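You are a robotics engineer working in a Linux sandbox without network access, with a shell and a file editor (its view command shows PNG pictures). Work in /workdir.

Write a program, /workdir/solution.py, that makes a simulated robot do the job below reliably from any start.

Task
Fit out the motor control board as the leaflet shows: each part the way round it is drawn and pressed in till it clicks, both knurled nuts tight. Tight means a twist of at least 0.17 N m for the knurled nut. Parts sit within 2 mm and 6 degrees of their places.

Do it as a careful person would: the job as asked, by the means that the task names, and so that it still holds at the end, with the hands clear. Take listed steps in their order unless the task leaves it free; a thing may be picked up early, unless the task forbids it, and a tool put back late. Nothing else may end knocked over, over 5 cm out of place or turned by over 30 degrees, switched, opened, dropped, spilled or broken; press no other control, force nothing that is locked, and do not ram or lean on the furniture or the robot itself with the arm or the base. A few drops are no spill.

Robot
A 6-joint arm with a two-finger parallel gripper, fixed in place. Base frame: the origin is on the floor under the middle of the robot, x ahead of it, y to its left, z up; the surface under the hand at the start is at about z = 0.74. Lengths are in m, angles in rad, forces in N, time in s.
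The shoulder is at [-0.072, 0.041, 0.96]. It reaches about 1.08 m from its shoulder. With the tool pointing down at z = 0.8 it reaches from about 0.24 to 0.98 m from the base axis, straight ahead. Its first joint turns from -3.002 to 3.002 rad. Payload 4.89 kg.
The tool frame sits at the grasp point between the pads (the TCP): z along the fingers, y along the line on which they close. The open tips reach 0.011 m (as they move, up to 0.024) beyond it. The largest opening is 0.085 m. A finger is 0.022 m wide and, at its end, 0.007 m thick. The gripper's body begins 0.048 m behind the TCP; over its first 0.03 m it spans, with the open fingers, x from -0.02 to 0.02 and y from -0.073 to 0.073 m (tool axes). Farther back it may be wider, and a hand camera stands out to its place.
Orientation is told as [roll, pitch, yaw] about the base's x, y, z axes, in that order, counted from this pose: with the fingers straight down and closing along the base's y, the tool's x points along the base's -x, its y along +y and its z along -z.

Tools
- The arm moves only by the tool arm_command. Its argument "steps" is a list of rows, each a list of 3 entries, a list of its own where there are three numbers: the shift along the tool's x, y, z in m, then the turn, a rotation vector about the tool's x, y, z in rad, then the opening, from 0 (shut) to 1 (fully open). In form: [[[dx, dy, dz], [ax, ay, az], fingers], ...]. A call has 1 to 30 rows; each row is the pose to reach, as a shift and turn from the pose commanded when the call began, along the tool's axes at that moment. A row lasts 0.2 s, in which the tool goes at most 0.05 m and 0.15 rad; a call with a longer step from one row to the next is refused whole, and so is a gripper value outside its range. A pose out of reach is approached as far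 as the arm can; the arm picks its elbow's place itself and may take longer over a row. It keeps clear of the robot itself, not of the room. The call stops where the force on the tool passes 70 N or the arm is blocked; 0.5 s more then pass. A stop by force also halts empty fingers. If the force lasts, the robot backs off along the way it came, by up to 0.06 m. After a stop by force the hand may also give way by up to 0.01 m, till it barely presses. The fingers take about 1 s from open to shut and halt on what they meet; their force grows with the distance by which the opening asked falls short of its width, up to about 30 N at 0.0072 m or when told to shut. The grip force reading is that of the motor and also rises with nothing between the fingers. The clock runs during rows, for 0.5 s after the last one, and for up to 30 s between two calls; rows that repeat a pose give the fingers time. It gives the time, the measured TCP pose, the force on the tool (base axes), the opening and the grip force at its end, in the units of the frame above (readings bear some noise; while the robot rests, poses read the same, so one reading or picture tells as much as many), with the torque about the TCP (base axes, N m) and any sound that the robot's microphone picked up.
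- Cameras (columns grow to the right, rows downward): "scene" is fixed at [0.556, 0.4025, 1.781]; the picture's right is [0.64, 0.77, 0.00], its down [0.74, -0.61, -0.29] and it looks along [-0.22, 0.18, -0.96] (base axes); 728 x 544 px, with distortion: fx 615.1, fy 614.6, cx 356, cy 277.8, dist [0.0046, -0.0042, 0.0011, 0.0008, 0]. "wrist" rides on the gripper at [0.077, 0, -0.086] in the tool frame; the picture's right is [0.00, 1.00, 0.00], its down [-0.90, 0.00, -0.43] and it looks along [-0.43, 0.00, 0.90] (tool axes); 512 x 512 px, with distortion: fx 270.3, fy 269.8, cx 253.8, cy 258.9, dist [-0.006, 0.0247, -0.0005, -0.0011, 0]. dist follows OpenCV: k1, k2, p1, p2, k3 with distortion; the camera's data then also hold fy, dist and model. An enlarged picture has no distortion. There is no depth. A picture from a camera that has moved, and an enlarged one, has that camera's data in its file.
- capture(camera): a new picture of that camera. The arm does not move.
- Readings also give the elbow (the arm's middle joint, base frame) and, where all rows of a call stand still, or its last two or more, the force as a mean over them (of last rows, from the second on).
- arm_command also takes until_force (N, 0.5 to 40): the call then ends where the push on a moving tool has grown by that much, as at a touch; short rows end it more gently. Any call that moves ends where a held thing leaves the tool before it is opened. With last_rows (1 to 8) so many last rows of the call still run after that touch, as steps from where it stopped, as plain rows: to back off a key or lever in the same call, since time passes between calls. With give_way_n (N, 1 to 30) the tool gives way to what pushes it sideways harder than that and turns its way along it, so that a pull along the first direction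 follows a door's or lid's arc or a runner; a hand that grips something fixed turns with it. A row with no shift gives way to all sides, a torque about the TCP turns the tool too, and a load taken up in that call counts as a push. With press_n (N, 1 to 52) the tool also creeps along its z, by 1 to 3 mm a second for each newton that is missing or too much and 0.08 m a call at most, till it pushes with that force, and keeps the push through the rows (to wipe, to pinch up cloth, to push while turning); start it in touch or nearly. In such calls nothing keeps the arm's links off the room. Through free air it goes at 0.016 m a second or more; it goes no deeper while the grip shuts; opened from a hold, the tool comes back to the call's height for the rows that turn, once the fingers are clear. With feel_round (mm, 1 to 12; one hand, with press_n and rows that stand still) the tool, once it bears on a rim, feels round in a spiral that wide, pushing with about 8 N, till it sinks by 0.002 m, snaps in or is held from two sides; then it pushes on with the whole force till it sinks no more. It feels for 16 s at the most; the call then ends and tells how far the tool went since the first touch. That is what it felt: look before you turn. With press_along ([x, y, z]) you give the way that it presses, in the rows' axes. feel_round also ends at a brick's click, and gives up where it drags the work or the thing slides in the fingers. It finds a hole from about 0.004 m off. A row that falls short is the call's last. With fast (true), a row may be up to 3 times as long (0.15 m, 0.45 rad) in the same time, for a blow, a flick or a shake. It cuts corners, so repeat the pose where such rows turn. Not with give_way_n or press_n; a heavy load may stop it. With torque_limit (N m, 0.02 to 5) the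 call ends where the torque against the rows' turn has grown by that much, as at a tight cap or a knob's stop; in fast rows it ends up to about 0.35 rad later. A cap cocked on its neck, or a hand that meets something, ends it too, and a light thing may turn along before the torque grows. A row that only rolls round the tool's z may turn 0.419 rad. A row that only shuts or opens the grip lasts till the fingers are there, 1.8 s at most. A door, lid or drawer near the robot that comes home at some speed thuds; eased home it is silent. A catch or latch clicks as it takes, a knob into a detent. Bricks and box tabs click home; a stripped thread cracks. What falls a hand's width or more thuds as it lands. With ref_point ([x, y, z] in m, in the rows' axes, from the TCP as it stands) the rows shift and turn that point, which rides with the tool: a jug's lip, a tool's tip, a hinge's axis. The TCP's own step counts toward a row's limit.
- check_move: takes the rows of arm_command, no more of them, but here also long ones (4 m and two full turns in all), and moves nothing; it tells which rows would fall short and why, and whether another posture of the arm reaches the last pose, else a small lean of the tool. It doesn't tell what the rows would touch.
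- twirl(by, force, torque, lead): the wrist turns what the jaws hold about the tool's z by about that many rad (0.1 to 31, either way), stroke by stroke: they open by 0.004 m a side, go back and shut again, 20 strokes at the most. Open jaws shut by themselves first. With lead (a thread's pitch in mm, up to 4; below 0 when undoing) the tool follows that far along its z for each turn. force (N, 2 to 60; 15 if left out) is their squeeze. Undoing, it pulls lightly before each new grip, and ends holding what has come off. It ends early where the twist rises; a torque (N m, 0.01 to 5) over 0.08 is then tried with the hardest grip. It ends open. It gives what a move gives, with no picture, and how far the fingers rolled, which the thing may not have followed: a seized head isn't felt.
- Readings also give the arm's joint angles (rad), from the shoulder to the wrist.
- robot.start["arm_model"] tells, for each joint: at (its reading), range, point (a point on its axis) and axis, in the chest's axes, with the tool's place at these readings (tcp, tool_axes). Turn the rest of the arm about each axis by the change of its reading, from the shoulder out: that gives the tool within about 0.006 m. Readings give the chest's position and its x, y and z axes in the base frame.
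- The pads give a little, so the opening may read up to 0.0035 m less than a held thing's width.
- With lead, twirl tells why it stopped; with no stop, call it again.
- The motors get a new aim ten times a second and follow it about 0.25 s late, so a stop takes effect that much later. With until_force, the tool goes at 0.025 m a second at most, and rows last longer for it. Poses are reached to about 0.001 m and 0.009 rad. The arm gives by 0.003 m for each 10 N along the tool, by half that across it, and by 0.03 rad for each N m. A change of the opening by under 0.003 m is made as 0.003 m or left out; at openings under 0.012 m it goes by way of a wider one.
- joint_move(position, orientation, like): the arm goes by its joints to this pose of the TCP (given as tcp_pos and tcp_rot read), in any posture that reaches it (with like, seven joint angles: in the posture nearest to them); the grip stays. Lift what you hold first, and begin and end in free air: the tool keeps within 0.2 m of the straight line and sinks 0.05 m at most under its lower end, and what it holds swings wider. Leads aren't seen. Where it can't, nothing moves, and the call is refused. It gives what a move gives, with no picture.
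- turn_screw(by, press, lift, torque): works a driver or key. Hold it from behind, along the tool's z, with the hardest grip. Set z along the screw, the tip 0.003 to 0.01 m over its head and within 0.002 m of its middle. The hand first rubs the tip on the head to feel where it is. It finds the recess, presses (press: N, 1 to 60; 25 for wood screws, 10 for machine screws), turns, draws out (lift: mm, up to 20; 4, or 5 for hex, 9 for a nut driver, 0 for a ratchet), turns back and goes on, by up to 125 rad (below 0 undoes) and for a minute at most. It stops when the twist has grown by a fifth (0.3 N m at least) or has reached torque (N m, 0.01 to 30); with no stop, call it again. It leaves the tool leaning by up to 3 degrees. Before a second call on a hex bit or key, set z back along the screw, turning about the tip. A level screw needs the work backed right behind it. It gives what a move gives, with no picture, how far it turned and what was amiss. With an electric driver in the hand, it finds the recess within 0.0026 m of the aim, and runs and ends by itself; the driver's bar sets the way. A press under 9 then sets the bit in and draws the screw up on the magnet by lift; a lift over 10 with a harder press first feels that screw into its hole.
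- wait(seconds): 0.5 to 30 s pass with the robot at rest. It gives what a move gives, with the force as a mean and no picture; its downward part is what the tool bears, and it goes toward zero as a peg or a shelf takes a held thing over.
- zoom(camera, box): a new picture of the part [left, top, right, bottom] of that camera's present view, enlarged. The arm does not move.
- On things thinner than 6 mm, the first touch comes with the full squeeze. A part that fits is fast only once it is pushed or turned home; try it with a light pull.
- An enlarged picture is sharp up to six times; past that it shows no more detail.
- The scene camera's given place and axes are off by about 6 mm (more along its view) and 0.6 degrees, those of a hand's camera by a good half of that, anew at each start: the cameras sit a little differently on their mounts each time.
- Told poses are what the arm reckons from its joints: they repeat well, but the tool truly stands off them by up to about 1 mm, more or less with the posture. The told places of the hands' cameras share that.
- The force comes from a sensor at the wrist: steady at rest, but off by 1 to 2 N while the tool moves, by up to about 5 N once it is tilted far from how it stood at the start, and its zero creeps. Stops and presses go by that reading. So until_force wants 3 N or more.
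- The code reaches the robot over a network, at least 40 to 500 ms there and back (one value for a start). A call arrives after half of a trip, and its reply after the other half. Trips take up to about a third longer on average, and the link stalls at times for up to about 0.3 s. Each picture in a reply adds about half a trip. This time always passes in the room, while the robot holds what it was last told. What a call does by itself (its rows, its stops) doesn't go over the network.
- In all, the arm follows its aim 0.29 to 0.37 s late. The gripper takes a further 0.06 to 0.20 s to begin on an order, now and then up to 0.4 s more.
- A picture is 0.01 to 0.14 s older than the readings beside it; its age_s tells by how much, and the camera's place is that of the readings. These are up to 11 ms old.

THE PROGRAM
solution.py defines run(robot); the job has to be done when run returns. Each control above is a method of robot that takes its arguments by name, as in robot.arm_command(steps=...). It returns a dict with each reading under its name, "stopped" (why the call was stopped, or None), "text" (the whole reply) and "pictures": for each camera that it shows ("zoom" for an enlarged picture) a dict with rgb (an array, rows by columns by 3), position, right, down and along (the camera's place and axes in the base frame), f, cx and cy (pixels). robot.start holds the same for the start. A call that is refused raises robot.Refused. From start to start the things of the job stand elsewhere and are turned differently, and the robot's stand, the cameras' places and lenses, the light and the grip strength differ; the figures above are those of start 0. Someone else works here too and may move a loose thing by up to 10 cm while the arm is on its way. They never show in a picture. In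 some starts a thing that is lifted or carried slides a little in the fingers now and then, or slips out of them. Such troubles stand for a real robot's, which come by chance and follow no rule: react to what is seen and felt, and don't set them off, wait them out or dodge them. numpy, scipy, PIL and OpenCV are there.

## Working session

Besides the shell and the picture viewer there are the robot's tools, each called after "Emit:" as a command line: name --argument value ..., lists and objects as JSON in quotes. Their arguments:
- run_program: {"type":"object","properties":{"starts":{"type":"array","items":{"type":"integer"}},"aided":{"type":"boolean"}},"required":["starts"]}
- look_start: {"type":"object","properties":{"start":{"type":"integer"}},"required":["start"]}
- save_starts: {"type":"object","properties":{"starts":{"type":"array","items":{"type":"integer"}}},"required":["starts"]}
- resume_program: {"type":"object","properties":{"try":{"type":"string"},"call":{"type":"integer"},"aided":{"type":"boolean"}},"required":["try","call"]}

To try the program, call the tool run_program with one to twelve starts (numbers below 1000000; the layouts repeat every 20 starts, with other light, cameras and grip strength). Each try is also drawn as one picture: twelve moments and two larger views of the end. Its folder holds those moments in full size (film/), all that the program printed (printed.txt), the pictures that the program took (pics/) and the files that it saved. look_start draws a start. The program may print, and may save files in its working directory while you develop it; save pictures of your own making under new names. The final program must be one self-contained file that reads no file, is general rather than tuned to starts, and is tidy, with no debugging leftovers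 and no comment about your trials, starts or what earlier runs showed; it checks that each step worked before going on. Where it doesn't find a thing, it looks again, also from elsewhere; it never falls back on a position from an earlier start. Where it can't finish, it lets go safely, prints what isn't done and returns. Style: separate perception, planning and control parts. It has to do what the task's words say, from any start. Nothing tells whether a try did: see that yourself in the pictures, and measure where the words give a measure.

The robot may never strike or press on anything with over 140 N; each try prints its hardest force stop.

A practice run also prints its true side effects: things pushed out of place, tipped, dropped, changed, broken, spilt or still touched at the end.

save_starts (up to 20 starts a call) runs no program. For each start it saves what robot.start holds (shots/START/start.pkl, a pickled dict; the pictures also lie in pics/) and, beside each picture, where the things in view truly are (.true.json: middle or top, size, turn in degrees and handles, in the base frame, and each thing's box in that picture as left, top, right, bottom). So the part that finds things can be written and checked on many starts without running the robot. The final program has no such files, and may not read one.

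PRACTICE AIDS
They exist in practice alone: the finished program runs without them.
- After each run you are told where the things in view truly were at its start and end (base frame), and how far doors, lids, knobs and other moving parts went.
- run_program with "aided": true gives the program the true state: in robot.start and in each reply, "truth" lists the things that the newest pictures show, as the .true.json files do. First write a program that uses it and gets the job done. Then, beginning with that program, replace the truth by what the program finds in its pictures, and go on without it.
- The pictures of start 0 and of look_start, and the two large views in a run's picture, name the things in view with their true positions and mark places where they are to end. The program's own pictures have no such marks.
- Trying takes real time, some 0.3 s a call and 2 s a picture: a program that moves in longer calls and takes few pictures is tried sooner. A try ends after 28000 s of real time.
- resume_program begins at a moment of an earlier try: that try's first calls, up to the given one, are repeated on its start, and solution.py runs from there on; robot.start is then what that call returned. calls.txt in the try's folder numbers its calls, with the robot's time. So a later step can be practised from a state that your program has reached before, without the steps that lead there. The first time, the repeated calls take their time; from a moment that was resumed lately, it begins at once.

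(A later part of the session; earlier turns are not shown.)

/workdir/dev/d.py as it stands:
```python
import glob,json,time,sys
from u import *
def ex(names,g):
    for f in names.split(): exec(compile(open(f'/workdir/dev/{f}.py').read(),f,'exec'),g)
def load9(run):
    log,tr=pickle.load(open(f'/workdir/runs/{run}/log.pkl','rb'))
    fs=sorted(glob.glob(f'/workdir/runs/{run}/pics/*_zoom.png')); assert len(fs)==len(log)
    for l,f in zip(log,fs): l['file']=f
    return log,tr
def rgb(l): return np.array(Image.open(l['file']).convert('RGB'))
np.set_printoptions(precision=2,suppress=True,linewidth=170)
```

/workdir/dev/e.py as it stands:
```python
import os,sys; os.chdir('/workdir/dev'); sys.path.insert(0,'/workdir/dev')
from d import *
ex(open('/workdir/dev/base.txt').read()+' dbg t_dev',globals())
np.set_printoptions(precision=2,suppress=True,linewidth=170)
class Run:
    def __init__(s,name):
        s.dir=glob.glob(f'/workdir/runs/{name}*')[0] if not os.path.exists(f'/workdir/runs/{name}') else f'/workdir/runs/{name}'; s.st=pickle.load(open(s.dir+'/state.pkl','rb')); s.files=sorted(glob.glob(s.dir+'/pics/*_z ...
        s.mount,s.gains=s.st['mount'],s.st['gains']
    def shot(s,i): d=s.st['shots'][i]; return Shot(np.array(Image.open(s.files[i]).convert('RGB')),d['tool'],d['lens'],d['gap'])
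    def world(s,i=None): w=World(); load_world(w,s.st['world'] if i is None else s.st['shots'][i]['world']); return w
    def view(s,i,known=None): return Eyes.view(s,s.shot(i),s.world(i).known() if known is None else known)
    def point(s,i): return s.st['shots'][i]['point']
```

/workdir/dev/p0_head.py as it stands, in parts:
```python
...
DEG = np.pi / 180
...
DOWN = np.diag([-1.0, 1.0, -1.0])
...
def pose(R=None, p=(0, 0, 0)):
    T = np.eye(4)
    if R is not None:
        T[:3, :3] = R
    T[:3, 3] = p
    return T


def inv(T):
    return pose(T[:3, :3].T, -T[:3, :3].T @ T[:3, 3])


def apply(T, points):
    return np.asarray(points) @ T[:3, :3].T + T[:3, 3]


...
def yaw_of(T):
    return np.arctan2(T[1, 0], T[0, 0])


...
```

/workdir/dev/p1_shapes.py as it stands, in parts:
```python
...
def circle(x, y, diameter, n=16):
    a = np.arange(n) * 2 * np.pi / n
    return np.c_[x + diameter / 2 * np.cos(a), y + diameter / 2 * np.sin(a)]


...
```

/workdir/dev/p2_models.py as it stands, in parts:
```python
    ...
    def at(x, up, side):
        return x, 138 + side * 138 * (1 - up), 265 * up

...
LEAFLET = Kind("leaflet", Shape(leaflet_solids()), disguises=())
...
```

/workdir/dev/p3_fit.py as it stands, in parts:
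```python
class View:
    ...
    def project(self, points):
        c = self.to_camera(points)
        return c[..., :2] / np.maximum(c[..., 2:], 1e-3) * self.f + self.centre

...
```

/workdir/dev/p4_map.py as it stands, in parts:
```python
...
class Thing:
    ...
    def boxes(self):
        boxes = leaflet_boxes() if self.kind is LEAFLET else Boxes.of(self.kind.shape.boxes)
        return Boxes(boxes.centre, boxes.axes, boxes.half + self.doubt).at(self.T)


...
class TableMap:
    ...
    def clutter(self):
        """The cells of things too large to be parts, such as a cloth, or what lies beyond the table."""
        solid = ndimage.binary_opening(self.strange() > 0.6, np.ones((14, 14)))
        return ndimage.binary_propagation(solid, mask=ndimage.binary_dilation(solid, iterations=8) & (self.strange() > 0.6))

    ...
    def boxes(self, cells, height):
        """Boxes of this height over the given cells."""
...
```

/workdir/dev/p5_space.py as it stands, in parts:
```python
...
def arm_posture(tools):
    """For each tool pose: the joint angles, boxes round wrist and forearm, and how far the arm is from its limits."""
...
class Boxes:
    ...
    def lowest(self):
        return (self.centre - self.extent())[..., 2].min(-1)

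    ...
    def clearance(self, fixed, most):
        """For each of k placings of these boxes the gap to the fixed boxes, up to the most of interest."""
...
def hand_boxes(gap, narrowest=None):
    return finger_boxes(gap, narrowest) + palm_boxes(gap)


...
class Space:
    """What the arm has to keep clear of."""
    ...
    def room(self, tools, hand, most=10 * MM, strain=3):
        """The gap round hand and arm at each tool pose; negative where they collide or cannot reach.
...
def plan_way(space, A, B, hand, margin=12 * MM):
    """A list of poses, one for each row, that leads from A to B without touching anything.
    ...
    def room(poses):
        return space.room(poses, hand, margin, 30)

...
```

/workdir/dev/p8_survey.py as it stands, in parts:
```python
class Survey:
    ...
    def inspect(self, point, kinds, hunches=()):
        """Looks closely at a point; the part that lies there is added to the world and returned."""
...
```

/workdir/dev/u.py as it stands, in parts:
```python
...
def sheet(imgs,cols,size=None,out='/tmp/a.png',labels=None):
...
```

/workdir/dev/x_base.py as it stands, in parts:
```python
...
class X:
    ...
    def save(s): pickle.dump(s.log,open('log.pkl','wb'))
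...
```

```bash
cd /workdir/dev; ls ../runs/021_start35 | head -20; grep -n "inspect.*red fuse" ../runs/021_start35/notes.txt | head -3; grep -n "" ../runs/021_start35/notes.txt | grep -A8 "==== 12" | head -12 | cut -c1-250; sed -n '/^85[0-5] /p' ../runs/021_start35/texts.txt | cut -c1-520
```

```text
calls.txt
film
film.png
notes.txt
pics
printed.txt
solution.py
state.pkl
texts.txt
15:[p55 c118 t272] inspect [1050.7  322.2  754.7] 3 red fuse fit(s8.66 c2.70 e0.96 sh1.79 [1058.8  333.8  741.6] tilt 87)
453:[p223 c862 t1590] inspect [1056.3  332.   742.2] 3 red fuse fit(s5.19 c1.32 e0.71 sh1.76 [1058.9  333.6  741.9] tilt 87)
457:[p227 c876 t1619] inspect [1056.3  331.7  742.2] 3 red fuse fit(s5.27 c1.38 e0.71 sh1.76 [1058.2  333.4  742.6] tilt 86)
450:[p219 c849 t1565] ==== 12 red fuse lean 47 -40 left -1 True 18.90 28.90 5.86
451:[p220 c851 t1571] sight fit(s8.83 c2.84 e0.95 sh1.77 [1058.8  334.1  742. ] tilt 87) [0.  0.3 0.1] 0.17 -3.93
452:[p220 c855 t1578] TROUBLE the fingers met something
453:[p223 c862 t1590] inspect [1056.3  332.   742.2] 3 red fuse fit(s5.19 c1.32 e0.71 sh1.76 [1058.9  333.6  741.9] tilt 87)
454:[p223 c862 t1590] ==== 12 red fuse lean 47 -40 left -1 True 18.90 28.90 7.47
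455:[p224 c864 t1597] sight fit(s8.81 c2.85 e0.94 sh1.77 [1058.9  333.8  742. ] tilt 87) [-0.   0.2 -0. ] 0.17 -3.77
456:[p224 c869 t1606] TROUBLE the fingers met something
457:[p227 c876 t1619] inspect [1056.3  331.7  742.2] 3 red fuse fit(s5.27 c1.38 e0.71 sh1.76 [1058.2  333.4  742.6] tilt 86)
458:[p227 c876 t1619] ==== 12 red fuse lean 51 -35 left -1 True 18.90 28.90 8.69
459:[p228 c878 t1626] sight fit(s8.98 c2.82 e0.98 sh1.80 [1059.   333.7  741.9] tilt 86) [ 0.8  0.4 -0. ] 0.85 -4.82
460:[p228 c883 t1634] TROUBLE the fingers met something
461:[p231 c890 t1648] inspect [1056.5  331.7  742.1] 3 red fuse fit(s5.23 c1.35 e0.72 sh1.76 [1058.2  333.5  742.5] tilt 86)
850 arm_command {} rows 24 | clock: 1570.6 / tcp_pos: [1.0422, 0.3218, 0.8224] / tcp_rot: [0.007, 0.82, -2.449] / contact_force: [0.4, 0.4, 0.9] / mean force: [0.83, 0.26, 1.18] / wrist_torque: [-0.11, -0.06, -0.18] / finger_gap: 0.0288 / grasp_force: 0.0 / joint angles: [0.089, 1.358, 0.0, 0.548, 2.632, 1.15, 2.704] / elbow: [0.4731, 0.044, 1.05] / joints allow a turn about the tool's z of: [0.349, -5.76] / chest position: [0.0001, 0.0001, 0.9602] / chest axes: [[1.0, 0.0, 0.0], [0.0, 1.0, 0.0], [0.0, 0.0, 1.0]]
852 arm_command {'until_force': 4} rows 17 | clock: 1573.2 / tcp_pos: [1.0423, 0.3207, 0.7971] / tcp_rot: [-0.007, 0.819, -2.457] / contact_force: [-0.1, 0.2, 0.2] / wrist_torque: [-0.03, -0.07, -0.09] / finger_gap: 0.0288 / grasp_force: 0.5 / joint angles: [0.086, 1.398, 0.0, 0.529, 2.646, 1.141, 2.704] / elbow: [0.477, 0.0429, 1.0329] / joints allow a turn about the tool's z of: [0.349, -5.76] / chest position: [0.0001, 0.0001, 0.9602] / chest axes: [[1.0, 0.0, 0.0], [0.0, 1.0, 0.0], [0.0, 0.0, 1.0]] / stopped in
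853 arm_command {'until_force': 4} rows 23 | clock: 1574.8 / tcp_pos: [1.0427, 0.3204, 0.7966] / tcp_rot: [-0.007, 0.818, -2.456] / contact_force: [-1.9, -1.3, 1.5] / wrist_torque: [0.02, -0.04, 0.01] / finger_gap: 0.0292 / grasp_force: 0.2 / joint angles: [0.086, 1.401, 0.0, 0.525, 2.644, 1.138, 2.702] / elbow: [0.477, 0.0429, 1.0322] / joints allow a turn about the tool's z of: [0.349, -5.76] / chest position: [-0.0, -0.0, 0.9602] / chest axes: [[1.0, 0.0, 0.0001], [0.0, 1.0, 0.0001], [-0.0001, -0.0001, 1.0]] / s
854 arm_command {} rows 3 | clock: 1576.2 / tcp_pos: [1.0423, 0.3211, 0.7975] / tcp_rot: [-0.009, 0.819, -2.459] / contact_force: [0.8, -1.6, 2.0] / mean force: [-0.16, -1.44, 1.79] / wrist_torque: [0.01, 0.04, -0.04] / finger_gap: 0.0288 / grasp_force: 0.1 / joint angles: [0.087, 1.398, 0.0, 0.527, 2.644, 1.14, 2.705] / elbow: [0.4771, 0.0429, 1.033] / joints allow a turn about the tool's z of: [0.349, -5.76] / chest position: [0.0001, -0.0, 0.9602] / chest axes: [[1.0, 0.0, 0.0001], [0.0, 1.0, 0.0001], [-0.0001, 
855 arm_command {} rows 4 | clock: 1577.7 / tcp_pos: [1.0422, 0.3226, 0.8193] / tcp_rot: [0.001, 0.813, -2.464] / contact_force: [-0.2, 0.7, 0.1] / wrist_torque: [-0.1, -0.04, -0.14] / finger_gap: 0.0288 / grasp_force: 0.0 / joint angles: [0.093, 1.361, 0.0, 0.543, 2.628, 1.161, 2.714] / elbow: [0.473, 0.0449, 1.048] / joints allow a turn about the tool's z of: [0.349, -5.76] / chest position: [0.0001, 0.0001, 0.9602] / chest axes: [[1.0, 0.0, 0.0], [0.0, 1.0, 0.0], [0.0, 0.0, 1.0]]
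```

```bash
cd /workdir/dev; cat > /tmp/x.py <<'E'
exec(open('/workdir/dev/e.py').read())
r=Run('021_start35')
ims=[]
for i in (219,220,221,222):
    ims.append(r.shot(i).rgb)
w=r.world(219)
for t in w.loose: print(t.kind.name,t.T[:3,3],t.middle)
import inspect
print(inspect.signature(overlay), inspect.signature(sheet))
sheet(ims,4)
E
OMP_NUM_THREADS=1 python3 /tmp/x.py; cat t_dev.py | head -40; cat p4_search.py
```

```text
fan bridge [ 0.85 -0.02  0.75] [ 0.85 -0.03  0.75]
relay [0.7  0.14 0.76] [0.69 0.14 0.75]
knurled nut [0.97 0.13 0.75] [0.97 0.13 0.75]
knurled nut [0.9  0.16 0.75] [0.9  0.16 0.75]
red fuse [1.06 0.33 0.74] [1.06 0.33 0.74]
(shape, T, view, rad=None, size=500, g=0.7, pixel=None, more=()) (imgs, cols, size=None, out='/tmp/a.png', labels=None)
from u import *
def camT(pic):
    C=np.c_[pic['right'],pic['down'],pic['along']]; U,_,V=np.linalg.svd(C); return pose(U@V,pic['position'])
def mkview(pic,X=np.eye(4),gain=1): return View(pic['rgb'].astype(np.float32)*np.float32(gain),camT(pic)@X,pic['f'],pic['cx'],pic['cy'])
def overlay(shape,T,view,rad=None,size=500,g=.7,pixel=None,more=()):
    c=apply(T,shape.middle); rad=rad or shape.radius*1.2
    v=view.around(c,rad,pixel or 1e-5); k=size/max(v.size)
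    im=gam(np.clip(cv2.resize(v.rgb,None,fx=k,fy=k,interpolation=cv2.INTER_CUBIC),0,255),g)
    for s,t in [(shape,T),*more]:
        e=Edges(s,t,v)
        for u in (v.project(e.points)+.5)*k-.5: cv2.circle(im,(int(round(u[0]*16)),int(round(u[1]*16))),14,(255,0,255),-1,cv2.LINE_AA,4)
    return im
def tune(build,P,free,groups,pixel,rounds=4,width=1.5,pri=3.):
    """groups: list of (pose, [views]); every view gets its own shift, every group its own pose"""
    P=dict(P); P0=dict(P); st=[[T.copy(),np.zeros((len(V),3))] for T,V in groups]
    for it in range(rounds):
        S=Shape(build(P)); D=[(Shape(build({**P,k:P[k]+.01})).quads-S.quads)/.01 for k in free]
        m=len(free); Hs=np.eye(m)/pri**2; gs=-np.array([P[k]-P0[k] for k in free])/pri**2
        for s,(T,V) in zip(st,groups):
            f=refine(S,s[0],V,[pixel],slips=s[1],slack=.5*MM); s[0],s[1]=f.T,f.slips
            n=m+6+3*len(V); H=np.zeros((n,n)); g=np.zeros(n); H[m+6:,m+6:]=np.eye(n-m-6)/(.5*MM)**2; g[m+6:]=-s[1].ravel()/(.5*MM)**2
            H[m:m+6,m:m+6]+=np.eye(6)
            piv=apply(f.T,S.middle)
            for k,v in enumerate(V):
                e=Edges(S,shifted(f.T,f.slips[k]),v.around(piv,S.radius+9*pixel,pixel))
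                if len(e.points)<5: continue
                J=np.zeros((len(e.points),n)); J[:,m:m+6]=e.slopes(piv); J[:,m+6+3*k:m+9+3*k]=J[:,m:m+3]
                fa,ed,sh=e.source
                for j,d in enumerate(D):
                    J[:,j]=np.sum(((d[fa,ed]*(1-sh[:,None])+d[fa,(ed+1)%4]*sh[:,None])@f.T[:3,:3].T)*J[:,m:m+3],1)
                o,w=e.pull(np.zeros(len(J)),width); w=w*.3
                H+=(J*w[:,None]).T@J; g+=J.T@(w*o)*(1+.8/width**2)
            K=H[:m,m:]@np.linalg.inv(H[m:,m:]); Hs+=H[:m,:m]-K@H[m:,:m]; gs+=g[:m]-K@g[m:]
        x=np.linalg.solve(Hs,gs)
        for k,d in zip(free,x): P[k]+=d
    sd=np.sqrt(np.diag(np.linalg.inv(Hs)))
    print(' '.join(f'{k}={P[k]:.2f}'+(f'(±{s:.1f})' if s>.1 else '') for k,s in zip(free,sd)))
    return P,st


class Templates:
    """A shape drawn small from all sides, as one layer for each of its materials."""
    SIZE, SIDES, SPINS = 28, 260, 30

    def __init__(self, shape):
        self.shape, self.materials = shape, np.unique(shape.material)
        self.pixel = 2 * shape.radius / self.SIZE
        k = np.arange(self.SIDES) + 0.5
        z, around = 1 - 2 * k / self.SIDES, k * np.pi * (3 - np.sqrt(5))
        self.sights = np.c_[np.sqrt(1 - z * z) * np.cos(around), np.sqrt(1 - z * z) * np.sin(around), z]
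        self.turns = np.array([turn_onto(sight, EZ) for sight in self.sights])
        self.spins = np.array([rot(EZ * a) for a in np.arange(self.SPINS) * 2 * np.pi / self.SPINS])
        n, distance, layers = 4 * self.SIZE, 0.2, []
        view = View(np.zeros((n, n, 3)), np.eye(4), 4 * distance / self.pixel, n / 2 - 0.5, n / 2 - 0.5)
        for R in self.turns:
            ids = render(shape, pose(R, distance * EZ - R @ shape.middle), view)
            fine = (ids >= 0)[..., None] & (shape.material[ids][..., None] == self.materials)
            layers.append(fine.reshape(self.SIZE, 4, self.SIZE, 4, -1).mean((1, 3)).transpose(2, 0, 1).ravel())
        u, strength, self.basis = np.linalg.svd(np.array(layers, np.float32), full_matrices=False)
        self.basis, self.mix = self.basis[:90].T.copy(), (u * strength)[:, :90].T.copy()

    def match(self, view, point, reach):
        """For each spin and side the best score near the point and its shift; also the axes of the sight."""
        crop = view.around(point, 1.2 * self.shape.radius + reach, self.pixel / 3)
        hidden = crop.backdrop[0] * (crop.to_camera(point)[2] - self.shape.radius) > 1
        layers = [cv2.blur(crop.evidence(m) * ~hidden, (3, 3)) for m in self.materials]
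        axes = turn_onto(view.camera[:3, 2], unit(point - view.eye)) @ view.camera[:3, :3]
        margin = int(np.ceil(reach / self.pixel))
        grid, shifts = (np.stack([*np.meshgrid(g, g), np.zeros((len(g), len(g)))], -1) * self.pixel for g in (
            np.arange(self.SIZE + 2 * margin) - margin - self.SIZE / 2 + 0.5, np.arange(-margin, margin + 1)))
        near = np.linalg.norm(shifts, axis=2) <= reach + self.pixel / 2
        scores, offsets = [], []
        for R in axes @ self.spins:
            uv = crop.project(point + grid @ R.T).astype(np.float32)
            patch = np.stack([cv2.remap(layer, uv[..., 0], uv[..., 1], cv2.INTER_LINEAR) for layer in layers], -1)
            windows = np.lib.stride_tricks.sliding_window_view(patch, (self.SIZE, self.SIZE), (0, 1))[near]
            table = windows.reshape(len(windows), -1) @ self.basis @ self.mix
            scores.append(table.max(0))
            offsets.append(shifts[near][table.argmax(0)] @ R.T)
        return np.array(scores), np.array(offsets), axes

    def candidates(self, views, point, reach, count):
        """The best score near a point, and the poses there that go best with all the views."""
        matches = [self.match(view, point, reach) for view in views]
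        turns = (matches[0][2] @ self.spins[:, None] @ self.turns).reshape(-1, 3, 3)
        total, normal, pull = 0, 0.02 * np.eye(3), 0
        picked = []
        for scores, offsets, axes in matches:
            local = axes.T @ turns
            side = np.argmax(local[:, 2] @ self.sights.T, 1)
            rest = local @ self.turns[side].transpose(0, 2, 1)
            spin = np.round(np.arctan2(rest[:, 1, 0], rest[:, 0, 0]) * self.SPINS / 2 / np.pi).astype(int) % self.SPINS
            total, pull = total + scores[spin, side], pull + offsets[spin, side]
            normal = normal + np.eye(3) - np.outer(axes[:, 2], axes[:, 2])
            picked.append((offsets[spin, side], axes[:, :2]))
        shift = pull @ np.linalg.inv(normal)
        misfit = sum(np.linalg.norm((offset - shift) @ across, axis=1) for offset, across in picked) / len(views)
        total = total - np.abs(total) * 0.04 * np.maximum(misfit / self.pixel - 1, 0)
        best, poses = total.max() * self.pixel ** 2, []
        for _ in range(count):
            k = total.argmax()
            poses.append(pose(turns[k], point + shift[k] - turns[k] @ self.shape.middle))
            total[np.sum(turns * turns[k], (1, 2)) > 1 + 2 * np.cos(32 * DEG)] = -np.inf
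        return best, poses


@cache
def templates(kind):
    return Templates(kind.shape)


def grain(kind):
    """The size of the finest pixel at which a kind of part is looked at."""
    return max(0.15 * MM, kind.shape.radius / 200)


def polish(kind, T, views, steps, prior=None, slips=None):
    pixels = np.array(steps) * grain(kind)
    return appraise(kind.shape, refine(kind.shape, T, views, pixels, prior, 0.5 * MM, slips), views, pixels[-1])


def lookalikes(kind, T):
    """The poses that put the part's body in the same place another way round."""
    return [T @ pose(R, kind.core - R @ kind.core) for R in kind.disguises]


def best_pose(kind, poses, views, floor):
    """The best fit that these rough poses of a part lead to, none of it under the floor."""
    def best(fits, count):
        kept = []
        for fit in sorted(fits, key=lambda fit: sunk(fit) / (3 * MM) - fit.score):
            if not any(angle_between(fit.T @ twin, other.T) < 8 * DEG for other in kept for twin in kind.twins):
                kept.append(fit)
        return kept[:count]

    def sunk(fit):
        return max(floor - 1.5 * MM - apply(fit.T, kind.shape.corners)[:, 2].min(), 0)

    fits = [polish(kind, T, views, (5, 3.5, 2.5)) for T in poses]
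    fits = [polish(kind, fit.T, views, (2.5, 2.5), slips=fit.slips) for fit in best(fits, 4)]
    fits += [polish(kind, T, views, (3.5, 2.5)) for T in lookalikes(kind, best(fits, 1)[0].T)]
    return best([polish(kind, fit.T, views, (2, 1.4, 1), slips=fit.slips) for fit in best(fits, 3)], 1)[0]


def convincing(fit):
    return fit.edges > 0.6 and fit.colour > 0.6 and fit.shown > 0.15


def strange_area(view, point, radius=20 * MM):
    """How much of what a view shows round a point is not the backdrop."""
    crop = view.around(point, radius, 0.5 * MM)
    return np.sum(ANY_COLOUR[crop.cells] > crop.background) * (crop.to_camera(point)[2] / crop.f) ** 2


def identify(kinds, views, point, floor, hunches=()):
    """Which of these kinds of part lies near the point, and its fit; None if none does. Hunches are poses to try as well."""
    rough = [(*templates(kind).candidates(views, point, min(0.9 * kind.shape.radius, 22 * MM), 12), kind) for kind in kinds]
    rough.sort(key=lambda row: -row[0])
    found = [(kind, best_pose(kind, [*poses, *hunches], views, floor)) for score, poses, kind in rough[:3]
             if score >= min(0.55 * rough[0][0], rough[0][0])]
    found = [(kind, fit) for kind, fit in found if convincing(fit)]
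    return max(found, key=lambda r: r[1].colour * r[1].shown * r[0].shape.area * r[1].edges ** 2, default=None)


def levelled(T):
    """The pose of a round part, spun about its axis so that its y axis is level."""
    return T @ pose(rot(EZ * np.arctan2(T[2, 1], T[2, 0])))
```

```bash
cd /workdir/dev; sed -n '/^85[23] /p' ../runs/021_start35/texts.txt | sed 's/.*chest axes[^/]*\///'; grep -o "stopped in.*" ../runs/021_start35/texts.txt | sed 's/[0-9.]\+/N/g' | sort | uniq -c; for s in 38 22 29; do echo $s;  grep -o "stopped in.*" ../runs/021_start$s/texts.txt | sed 's/[0-9.]\+/N/g' | cut -c1-200| sort | uniq -c; done; cat ../runs/021_start35/printed.txt | tail -30
```

```text
 stopped in row 9: the force on the tool changed by as much as was asked; the commanded pose now lies on the row's line, as far along as the tool got
 stopped in row 5: the force on the tool changed by as much as was asked; the commanded pose now lies on the row's line, as far along as the tool got
    187 stopped in row N: the force on the tool changed by as much as was asked; the commanded pose now lies on the row's line, as far along as the tool got
38
    189 stopped in row N: the force on the tool changed by as much as was asked; the commanded pose now lies on the row's line, as far along as the tool got
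      5 stopped in row N: the held thing left the tool; the commanded pose is now the measured one
22
    296 stopped in row N: the force on the tool changed by as much as was asked; the commanded pose now lies on the row's line, as far along as the tool got
     22 stopped in row N: the force on the tool passed its limit at N N (the readings are from after the stop); the commanded pose is now the measured one
      1 stopped in row N: the held thing left the tool; the commanded pose is now the measured one
29
    280 stopped in row N: the force on the tool changed by as much as was asked; the commanded pose now lies on the row's line, as far along as the tool got
      6 stopped in row N: the held thing left the tool; the commanded pose is now the measured one
Not fitted: red fuse, fan bridge, knurled nut, knurled nut.
pics 386 real 2834 cpu 150
```

View /tmp/a.png

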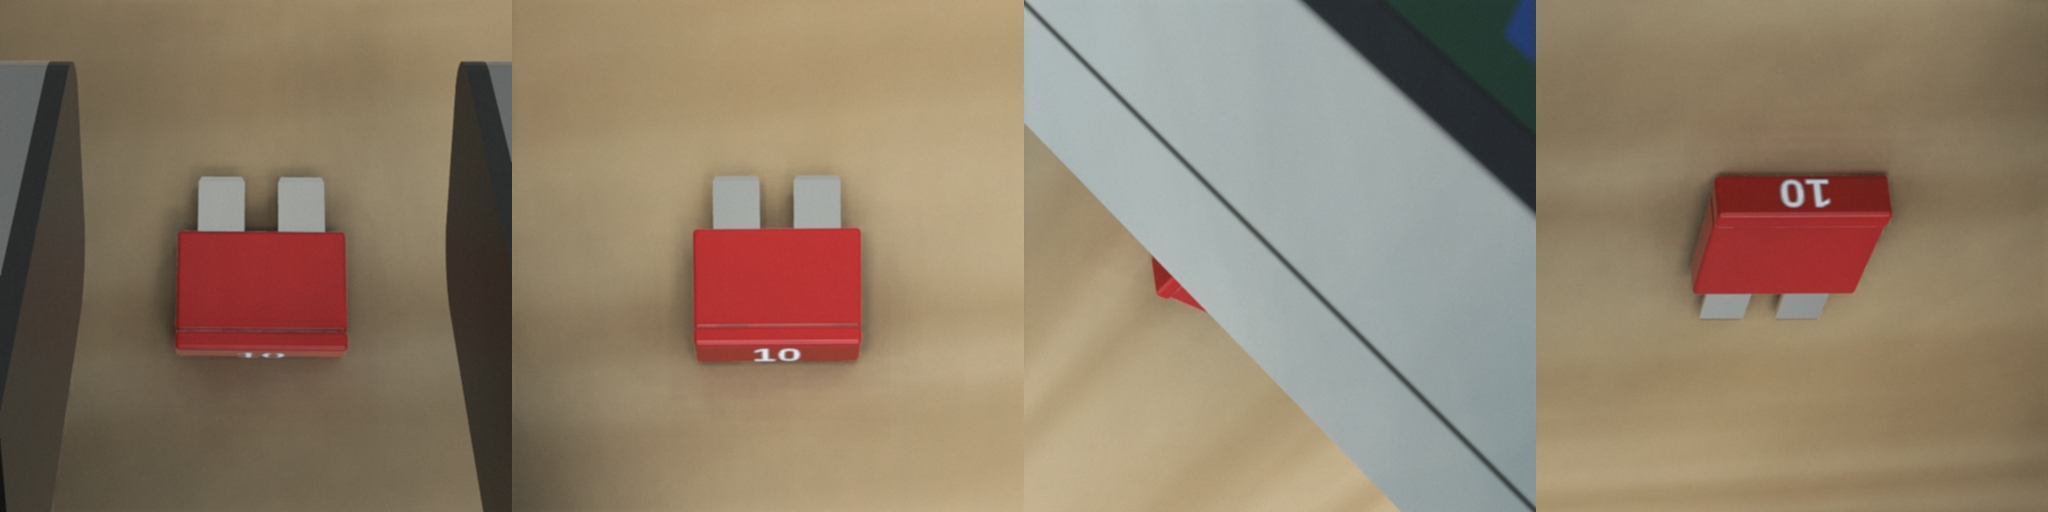

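```bash
cd /workdir/dev; cat > /tmp/x.py <<'E'
exec(open('/workdir/dev/e.py').read())
r=Run('021_start35')
w=r.world(219)
for k,t in w.fixtures.items(): print(k.name,t.T[:3,3],yaw_of(t.T)/DEG)
T=pose(Rotation.from_euler("xyz",[-0.007, 0.819, -2.457]).as_matrix()@DOWN,[1.0423, 0.3207, 0.7971])
print(T)
sp=Space(w,[w.loose[-1]])
j,b,s=arm_posture(T[None]); print(j,s)
hb=hand_boxes(.029)
print(sp.room(T,hb,.1))
for i in range(len(hb.half)): print(i,hb[[i]].at(T[None]).clearance(sp.boxes,.2), hb[[i]].at(T).centre)
for i in range(3): print('arm',i,b[[i]].clearance(sp.boxes,.2),b[[i]].centre, b[[i]].lowest()-w.table)
print(w.clutter.centre)
E
OMP_NUM_THREADS=1 python3 /tmp/x.py; ls ../runs/021_start35/film; grep -n "fell short" ../runs/021_start35/notes.txt; sed -n '/^112[4-6] /p' ../runs/021_start35/texts.txt | cut -c1-420
```

```text
board [0.68 0.32 0.74] 48.6722394409533
left mat [0.54 0.51 0.74] -44.96704569310257
right mat [0.86 0.13 0.74] -50.092384765645924
leaflet [0.8  0.49 0.74] -36.544746756291154
[[ 0.53  0.64  0.56  1.04]
 [ 0.43 -0.77  0.47  0.32]
 [ 0.73 -0.   -0.68  0.8 ]
 [ 0.    0.    0.    1.  ]]
[[0.09 1.4  0.53 2.65 1.14 2.7 ]] [0.02]
[0.03]
0 [0.06] [[1.03 0.34 0.79]]
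1 [0.05] [[1.03 0.34 0.8 ]]
2 [0.04] [[1.02 0.34 0.8 ]]
3 [0.09] [[1.06 0.31 0.79]]
4 [0.09] [[1.06 0.3  0.8 ]]
5 [0.1] [[1.06 0.29 0.8 ]]
6 [0.03] [[1.03 0.31 0.81]]
7 [0.03] [[1.   0.29 0.84]]
8 [0.08] [[0.96 0.25 0.89]]
9 [0.1] [[0.92 0.22 0.95]]
10 [0.07] [[0.99 0.28 0.86]]
11 [0.08] [[0.96 0.25 0.83]]
12 [0.09] [[1.02 0.3  0.91]]
arm 0 [0.05] [[[0.87 0.2  0.93]]] [0.06]
arm 1 [0.06] [[[0.84 0.11 0.9 ]]] [0.08]
arm 2 [0.08] [[[0.66 0.06 0.97]]] [0.11]
[[ 1.07 -0.29  0.77]
 [ 1.04 -0.27  0.77]
 [ 1.04 -0.25  0.77]
 [ 1.05 -0.23  0.77]
 [ 1.06 -0.21  0.77]
 [ 1.06 -0.19  0.77]
 [ 1.06 -0.17  0.77]
 [ 1.07 -0.15  0.77]
 [ 1.08 -0.13  0.77]
 [ 0.36 -0.01  0.77]
 [ 0.35  0.01  0.77]
 [ 0.35  0.03  0.77]
 [ 0.35  0.05  0.77]
 [ 0.34  0.07  0.77]
 [ 0.34  0.09  0.77]
 [ 0.33  0.11  0.77]
 [ 0.25  0.61  0.77]
 [ 0.35  0.61  0.77]
 [ 0.29  0.63  0.77]
 [ 0.31  0.65  0.77]
 [ 0.31  0.67  0.77]
 [ 0.32  0.69  0.77]
 [ 0.32  0.71  0.77]
 [ 0.31  0.73  0.77]
 [ 0.31  0.75  0.77]
 [ 0.29  0.77  0.77]]
00_0s.png
01_53s.png
02_157s.png
03_249s.png
04_400s.png
05_622s.png
06_955s.png
07_1178s.png
08_1453s.png
09_1788s.png
10_2444s.png
11_2712s.png
530:[p296 c1126 t2074] TROUBLE the arm fell short
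1124 arm_command {} rows 5 | clock: 2066.1 / tcp_pos: [1.0425, 0.3219, 0.8191] / tcp_rot: [0.003, 0.82, -2.461] / contact_force: [0.4, 1.0, -0.7] / wrist_torque: [-0.1, -0.06, -0.13] / finger_gap: 0.0288 / grasp_force: 0.0 / joint angles: [0.091, 1.361, 0.0, 0.548, 2.639, 1.155, 2.714] / elbow: [0.473, 0.0451, 1.048] / joints allow a turn about the tool's z of: [0.349, -5.76] / chest position: [0.0001, 0.0001, 0.9602
1125 arm_command {'until_force': 20} rows 5 | clock: 2067.8 / tcp_pos: [1.0425, 0.3217, 0.8392] / tcp_rot: [0.003, 0.82, -2.463] / contact_force: [0.2, 1.1, 0.1] / wrist_torque: [-0.13, -0.01, -0.15] / finger_gap: 0.0288 / grasp_force: 0.0 / joint angles: [0.091, 1.333, 0.0, 0.555, 2.618, 1.155, 2.714] / elbow: [0.4711, 0.0442, 1.0598] / joints allow a turn about the tool's z of: [0.349, -5.76] / chest position: [0.0
1126 arm_command {} rows 25 | clock: 2073.7 / tcp_pos: [0.6759, 0.1333, 0.8288] / tcp_rot: [-0.009, -0.728, 0.395] / contact_force: [0.3, 0.3, 0.0] / mean force: [-0.36, 0.21, -0.11] / wrist_torque: [-0.07, -0.02, -0.08] / finger_gap: 0.036 / grasp_force: 0.1 / joint angles: [-0.131, 0.583, 0.0, 2.194, 3.437, 1.237, -0.408] / elbow: [0.2929, -0.024, 1.3151] / joints allow a turn about the tool's z of: [3.316, -2.618]
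```

View /workdir/runs/021_start35/film.png

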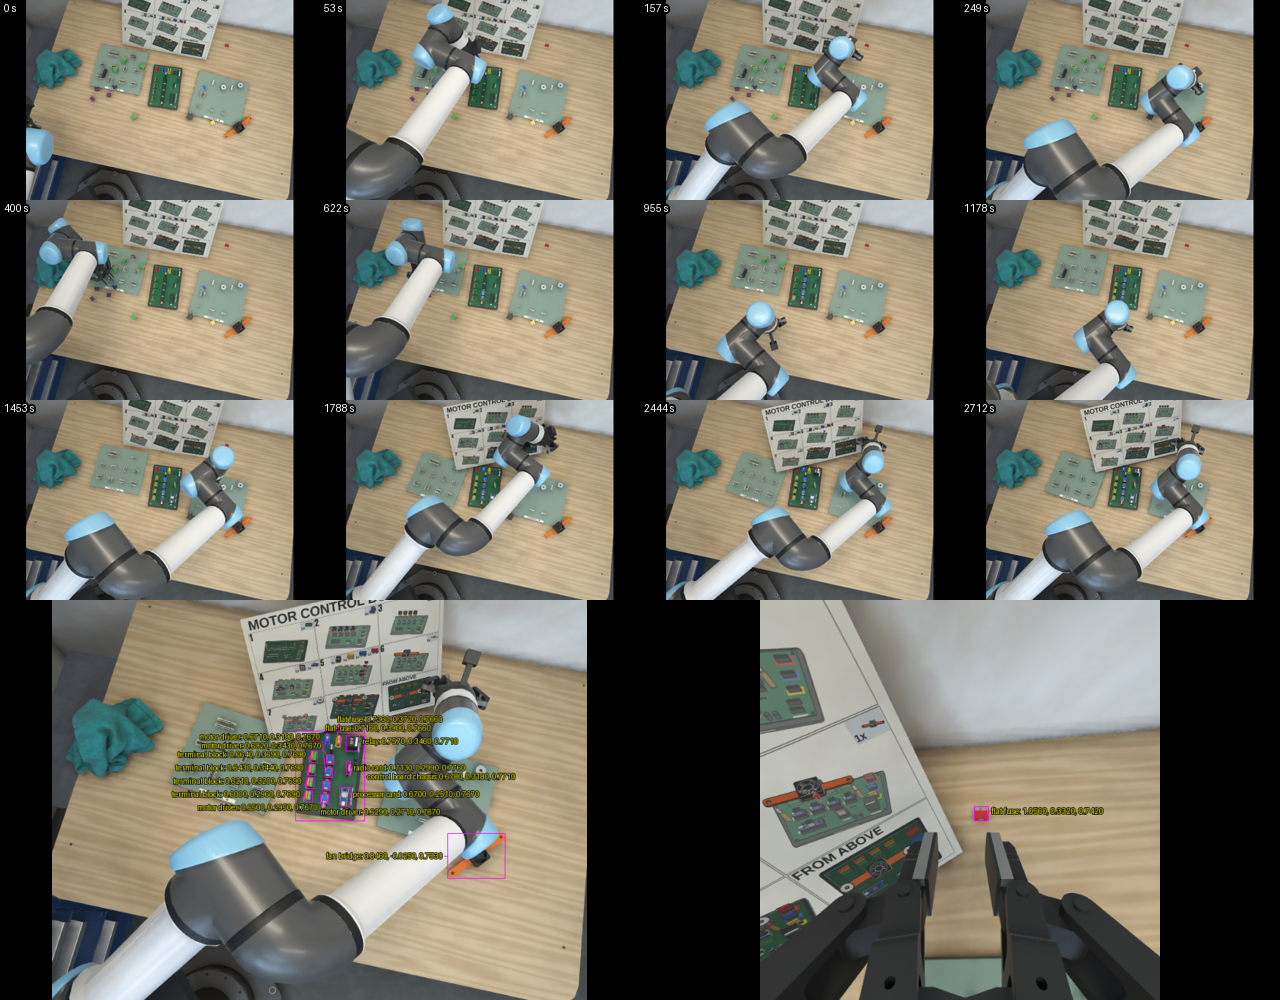

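```bash
cd /workdir/dev; python3 - <<'E'
from PIL import Image
d='/workdir/runs/021_start35/film/'
ims=[Image.open(d+f).convert('RGB') for f in ('07_1178s.png','08_1453s.png','09_1788s.png','11_2712s.png')]
print(ims[0].size)
W,H=ims[0].size
o=Image.new('RGB',(2*W,2*H))
for i,m in enumerate(ims): o.paste(m,((i%2)*W,(i//2)*H))
o.save('/tmp/a.png')
E
grep -n "" ../runs/021_start35/calls.txt | sed -n '786,792p;845,856p' | cut -c1-200; ls ../runs/021_start35/pics | grep -v zoom | head
```

```text
(640, 400)
786:786 1472.4 s arm_command
787:787 1473.7 s arm_command
788:788 1475.9 s arm_command
789:789 1477.4 s arm_command
790:790 1478.7 s arm_command
791:791 1480.2 s arm_command
792:792 1482.3 s arm_command
845:845 1559.8 s arm_command
846:846 1561.1 s arm_command
847:847 1562.6 s arm_command
848:848 1564.7 s arm_command
849:849 1564.8 s zoom
850:850 1570.6 s arm_command
851:851 1570.7 s zoom
852:852 1573.2 s arm_command
853:853 1574.8 s arm_command
854:854 1576.2 s arm_command
855:855 1577.7 s arm_command
856:856 1579.2 s arm_command
000_scene.json
000_scene.png
000_wrist.json
000_wrist.png
001_scene.json
001_scene.png
```

View /tmp/a.png

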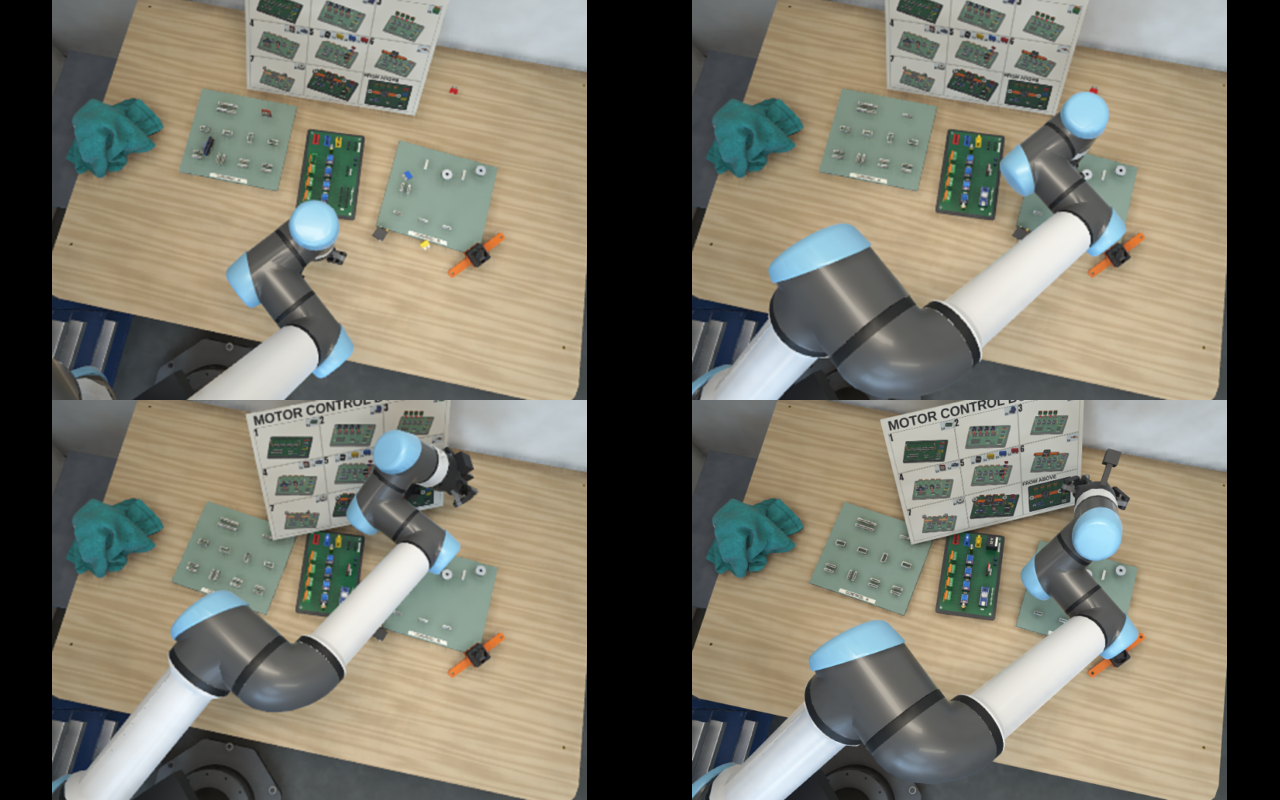

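```bash
cd /workdir/dev; cat > /tmp/x.py <<'E'
exec(open('/workdir/dev/e.py').read())
r=Run('021_start35')
idx=list(range(205,225))
sheet([cv2.resize(r.shot(i).rgb,(300,300)) for i in idx],5,labels=[str(i+1) for i in idx])
w=r.world(219); L=w.fixtures[LEAFLET].T
import re
for l in open(r.dir+'/texts.txt'):
    n=int(l.split()[0])
    if 775<=n<=866:
        g=lambda k: np.array(eval(re.search(k+r': (\[[^\]]*\])',l)[1]))
        if 'until' in l.split('|')[0] or int(re.search(r'rows (\d+)',l)[1])<6: continue
        print(n,l.split('|')[0].split('rows')[1],apply(inv(L),g('tcp_pos')),g('tcp_rot'),g('joint angles'),g('contact_force'))
E
OMP_NUM_THREADS=1 python3 /tmp/x.py
```

```text
776  24  [ 0.19 -0.2   0.09] [ 0.01 -0.05 -0.04] [0.1  0.86 0.   1.16 2.08 1.57 0.14] [-0.1  0.4 -0.3]
782  10  [ 0.19 -0.2   0.08] [ 0.   -0.06 -0.04] [0.1  0.88 0.   1.18 2.11 1.58 0.14] [-0.3 -0.8 -0.4]
784  19  [-0.02 -0.4   0.07] [ 0.   -0.07  2.1 ] [ 0.07  0.37  0.    2.09  2.43  1.51 -2.02] [ 0.2 -0.5  0. ]
792  7  [-0.02 -0.4   0.07] [-0.   -0.07  2.08] [ 0.07  0.36  0.    2.1   2.43  1.5  -2.02] [ 0.3  0.1 -0.1]
793  10  [-0.03 -0.4   0.08] [-0.    0.91  2.09] [ 0.5   0.57  0.    2.11  2.7   2.48 -1.6 ] [ 0.1 -3.3 -0.6]
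801  10  [-0.03 -0.4   0.06] [-0.01  0.86  2.09] [ 0.48  0.59  0.    2.12  2.77  2.43 -1.63] [ 0.1 -2.6 -0.9]
803  30  [-0.03 -0.15  0.11] [-0.2  -0.51 -0.33] [0.54 0.73 0.   1.5  2.42 2.08 0.87] [-0.3 -1.8 -0.1]
848  7  [-0.02 -0.13  0.09] [-0.01 -0.6  -0.72] [0.56 0.83 0.   1.41 2.42 2.15 1.23] [-0.4 -1.5 -0.6]
850  24  [0.3  0.01 0.08] [ 0.01  0.82 -2.45] [0.09 1.36 0.   0.55 2.63 1.15 2.7 ] [0.4 0.4 0.9]
857  6  [ 0.28 -0.08  0.08] [ 0.    0.32 -2.46] [0.09 1.17 0.   0.65 2.09 1.4  2.58] [ 0.2 -0.1 -0.2]
859  22  [ 0.29 -0.03  0.13] [ 0.01 -0.79 -0.38] [0.27 1.28 0.   0.56 2.52 2.   0.48] [-1.2 -1.7  0. ]
861  16  [ 0.34 -0.01  0.13] [ 0.   -0.78  0.68] [ 0.04  1.38  0.    0.36  2.41  1.14 -0.48] [0.  1.2 0.2]
863  25  [0.3  0.01 0.08] [-0.01  0.82 -2.46] [0.09 1.36 0.   0.55 2.63 1.14 2.71] [ 0.2  0.6 -0.1]
```

View /tmp/a.png

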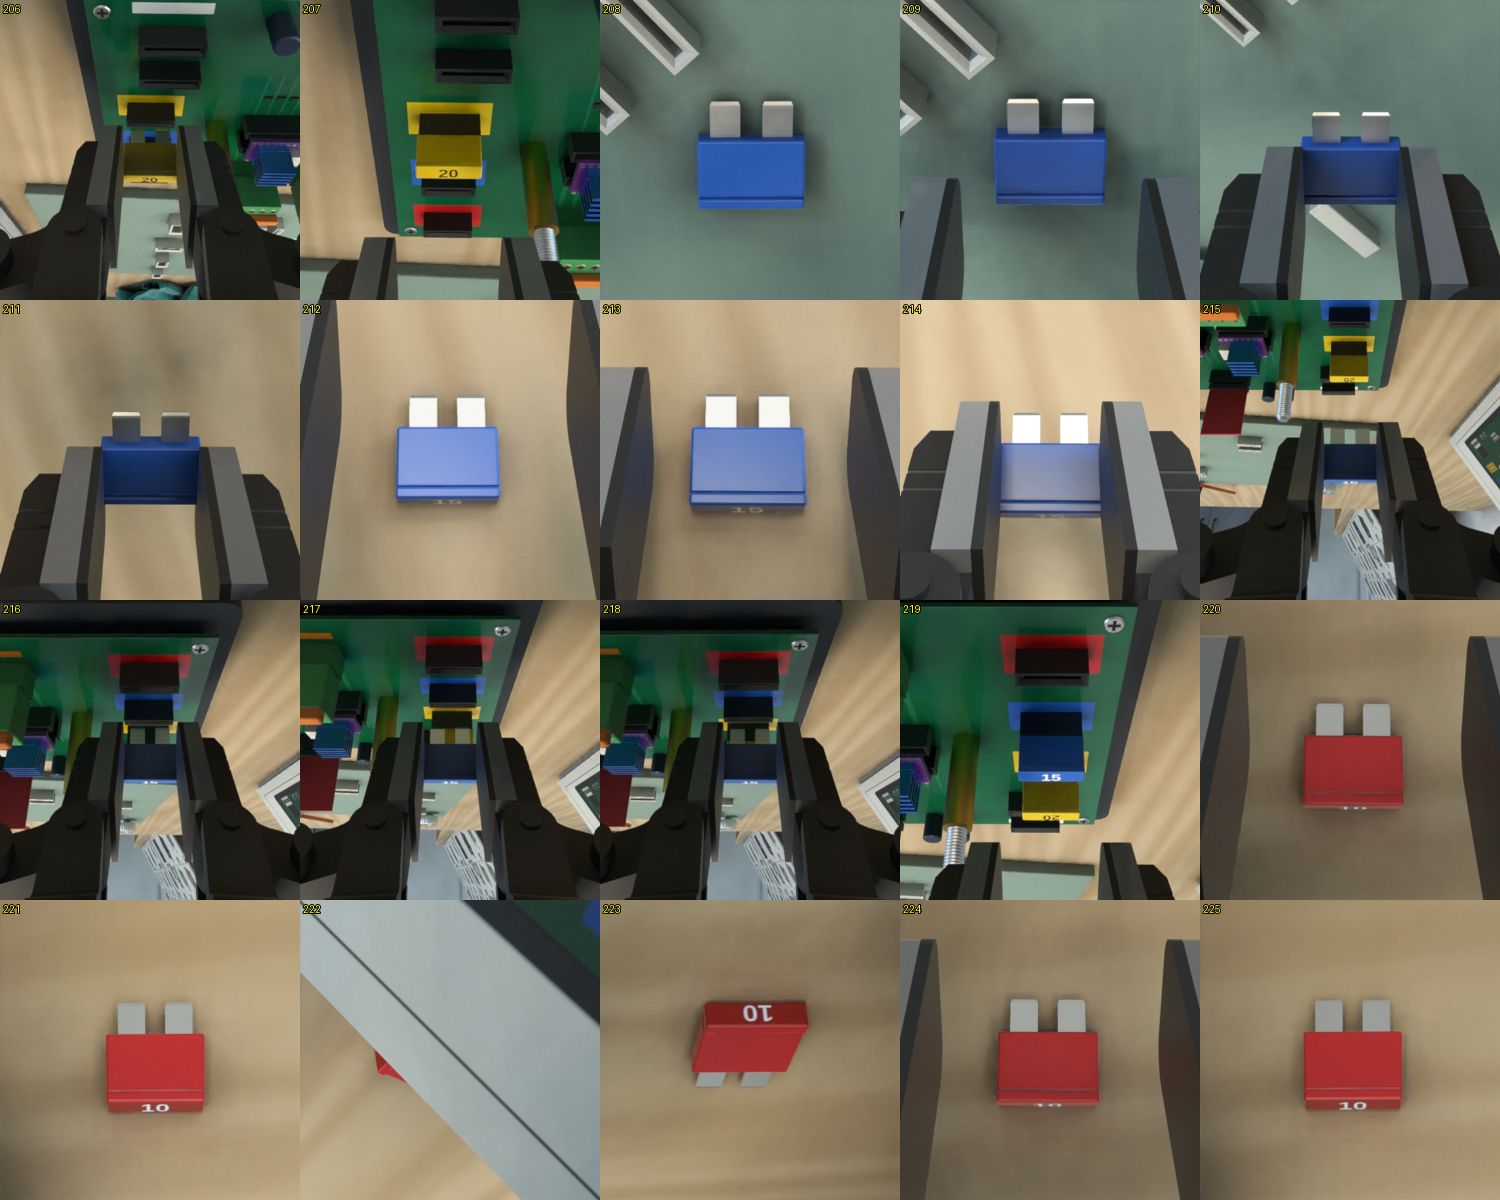

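```bash
cd /workdir/dev; cat > /tmp/x.py <<'E'
exec(open('/workdir/dev/e.py').read())
r=Run('021_start35')
w=r.world(219); L=w.fixtures[LEAFLET]
ims=[]
for i in (214,217):
    v=r.view(i); im=r.shot(i).rgb.copy()
    for p in np.r_[np.linspace([-.21,0,0],[.21,0,0],80),np.linspace([.21,0,0],[.21,.138,.265],60)]:
        u=v.project(apply(L.T,p))
        if abs(u).max()<2000: cv2.circle(im,(int(u[0]),int(u[1])),2,(255,0,255),-1)
    ims.append(im)
sheet(ims,2)
A=r.shot(218).tool; B=r.shot(219).tool
way=plan_way(Space(w),A,B,hand_boxes(.029))
print(len(way))
hb=hand_boxes(.029)
for T in way:
    j,b,s=arm_posture(T[None])
    print(apply(inv(L.T),T[:3,3]), 'hand %.3f arm %.3f'%(hb.at(T[None]).clearance(L.boxes(),.2)[0], b.clearance(L.boxes(),.2)[0]), j[0])
E
OMP_NUM_THREADS=1 python3 /tmp/x.py; grep -n "LEAFLET\|leaflet" p2_models.py p4_map.py; sed -n 1,17p p4_map.py
```

```text
23
[-0.02 -0.13  0.12] hand 0.110 arm 0.146 [0.56 0.78 1.4  2.36 2.15 1.22]
[-0.02 -0.13  0.12] hand 0.110 arm 0.146 [0.56 0.78 1.4  2.36 2.15 1.22]
[-0.01 -0.12  0.12] hand 0.105 arm 0.148 [0.53 0.79 1.39 2.41 2.11 1.27]
[ 0.01 -0.11  0.12] hand 0.102 arm 0.151 [0.5  0.8  1.38 2.46 2.06 1.33]
[ 0.02 -0.11  0.12] hand 0.099 arm 0.153 [0.47 0.81 1.36 2.5  2.02 1.38]
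[ 0.04 -0.1   0.11] hand 0.096 arm 0.156 [0.45 0.83 1.35 2.54 1.97 1.44]
[ 0.06 -0.09  0.11] hand 0.094 arm 0.158 [0.42 0.84 1.33 2.57 1.92 1.51]
[ 0.07 -0.09  0.11] hand 0.087 arm 0.161 [0.4  0.86 1.31 2.6  1.87 1.57]
[ 0.09 -0.08  0.11] hand 0.081 arm 0.163 [0.37 0.88 1.29 2.62 1.82 1.64]
[ 0.1  -0.07  0.11] hand 0.075 arm 0.165 [0.34 0.9  1.26 2.64 1.77 1.71]
[ 0.12 -0.07  0.1 ] hand 0.068 arm 0.168 [0.32 0.92 1.23 2.66 1.72 1.78]
[ 0.14 -0.06  0.1 ] hand 0.062 arm 0.170 [0.29 0.94 1.2  2.68 1.67 1.86]
[ 0.15 -0.05  0.1 ] hand 0.056 arm 0.171 [0.27 0.97 1.16 2.69 1.62 1.93]
[ 0.17 -0.04  0.1 ] hand 0.051 arm 0.173 [0.25 1.   1.12 2.7  1.56 2.01]
[ 0.18 -0.04  0.1 ] hand 0.044 arm 0.174 [0.22 1.03 1.08 2.7  1.51 2.09]
[ 0.2  -0.03  0.09] hand 0.036 arm 0.175 [0.2  1.06 1.03 2.71 1.46 2.17]
[ 0.22 -0.02  0.09] hand 0.028 arm 0.176 [0.18 1.1  0.97 2.71 1.41 2.26]
[ 0.23 -0.02  0.09] hand 0.020 arm 0.177 [0.16 1.14 0.91 2.7  1.35 2.34]
[ 0.25 -0.01  0.09] hand 0.017 arm 0.177 [0.14 1.18 0.84 2.69 1.3  2.43]
[ 0.27 -0.    0.09] hand 0.025 arm 0.177 [0.12 1.23 0.76 2.68 1.25 2.52]
[0.28 0.   0.09] hand 0.026 arm 0.176 [0.11 1.29 0.66 2.66 1.2  2.61]
[0.3  0.01 0.08] hand 0.034 arm 0.180 [0.09 1.36 0.54 2.62 1.15 2.7 ]
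[0.3  0.01 0.08] hand 0.034 arm 0.180 [0.09 1.36 0.54 2.62 1.15 2.7 ]
p2_models.py:125:def leaflet_solids():
p2_models.py:231:LEAFLET = Kind("leaflet", Shape(leaflet_solids()), disguises=())
p2_models.py:232:LEAFLET_FOOT = Shape([decal(rectangle(0, 0, 520, 56), 0, WOOD), decal(rectangle(0, 20, 420, 40), 1, CARD)])
p2_models.py:234:# The leaflet's steps in their order: each part with its place on the board. The models above
p2_models.py:235:# are built the way round in which the leaflet draws them.
p4_map.py:14:        boxes = leaflet_boxes() if self.kind is LEAFLET else Boxes.of(self.kind.shape.boxes)
p4_map.py:74:    def gather(self, image_of, blur=1.5 * MM, over_leaflet=True):
p4_map.py:81:            if not over_leaflet:
p4_map.py:101:        if kind is LEAFLET:
p4_map.py:102:            shape, strange = LEAFLET_FOOT, (2 * self.strange() - 1) * self.seen
p4_map.py:121:        """The fit of the board, a mat or the leaflet, or None."""
p4_map.py:136:        return self.gather(lambda view: ANY_COLOUR[view.cells] > view.background, over_leaflet=False)
p4_map.py:171:                           0.3 * kind.shape.radius, over_leaflet=False) * allowed


@dataclass(eq=False)
class Thing:
    kind: Kind
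    T: np.ndarray
    doubt: float = 0.0

    @property
    def middle(self):
        return apply(self.T, self.kind.shape.middle)

    def boxes(self):
        boxes = leaflet_boxes() if self.kind is LEAFLET else Boxes.of(self.kind.shape.boxes)
        return Boxes(boxes.centre, boxes.axes, boxes.half + self.doubt).at(self.T)
```

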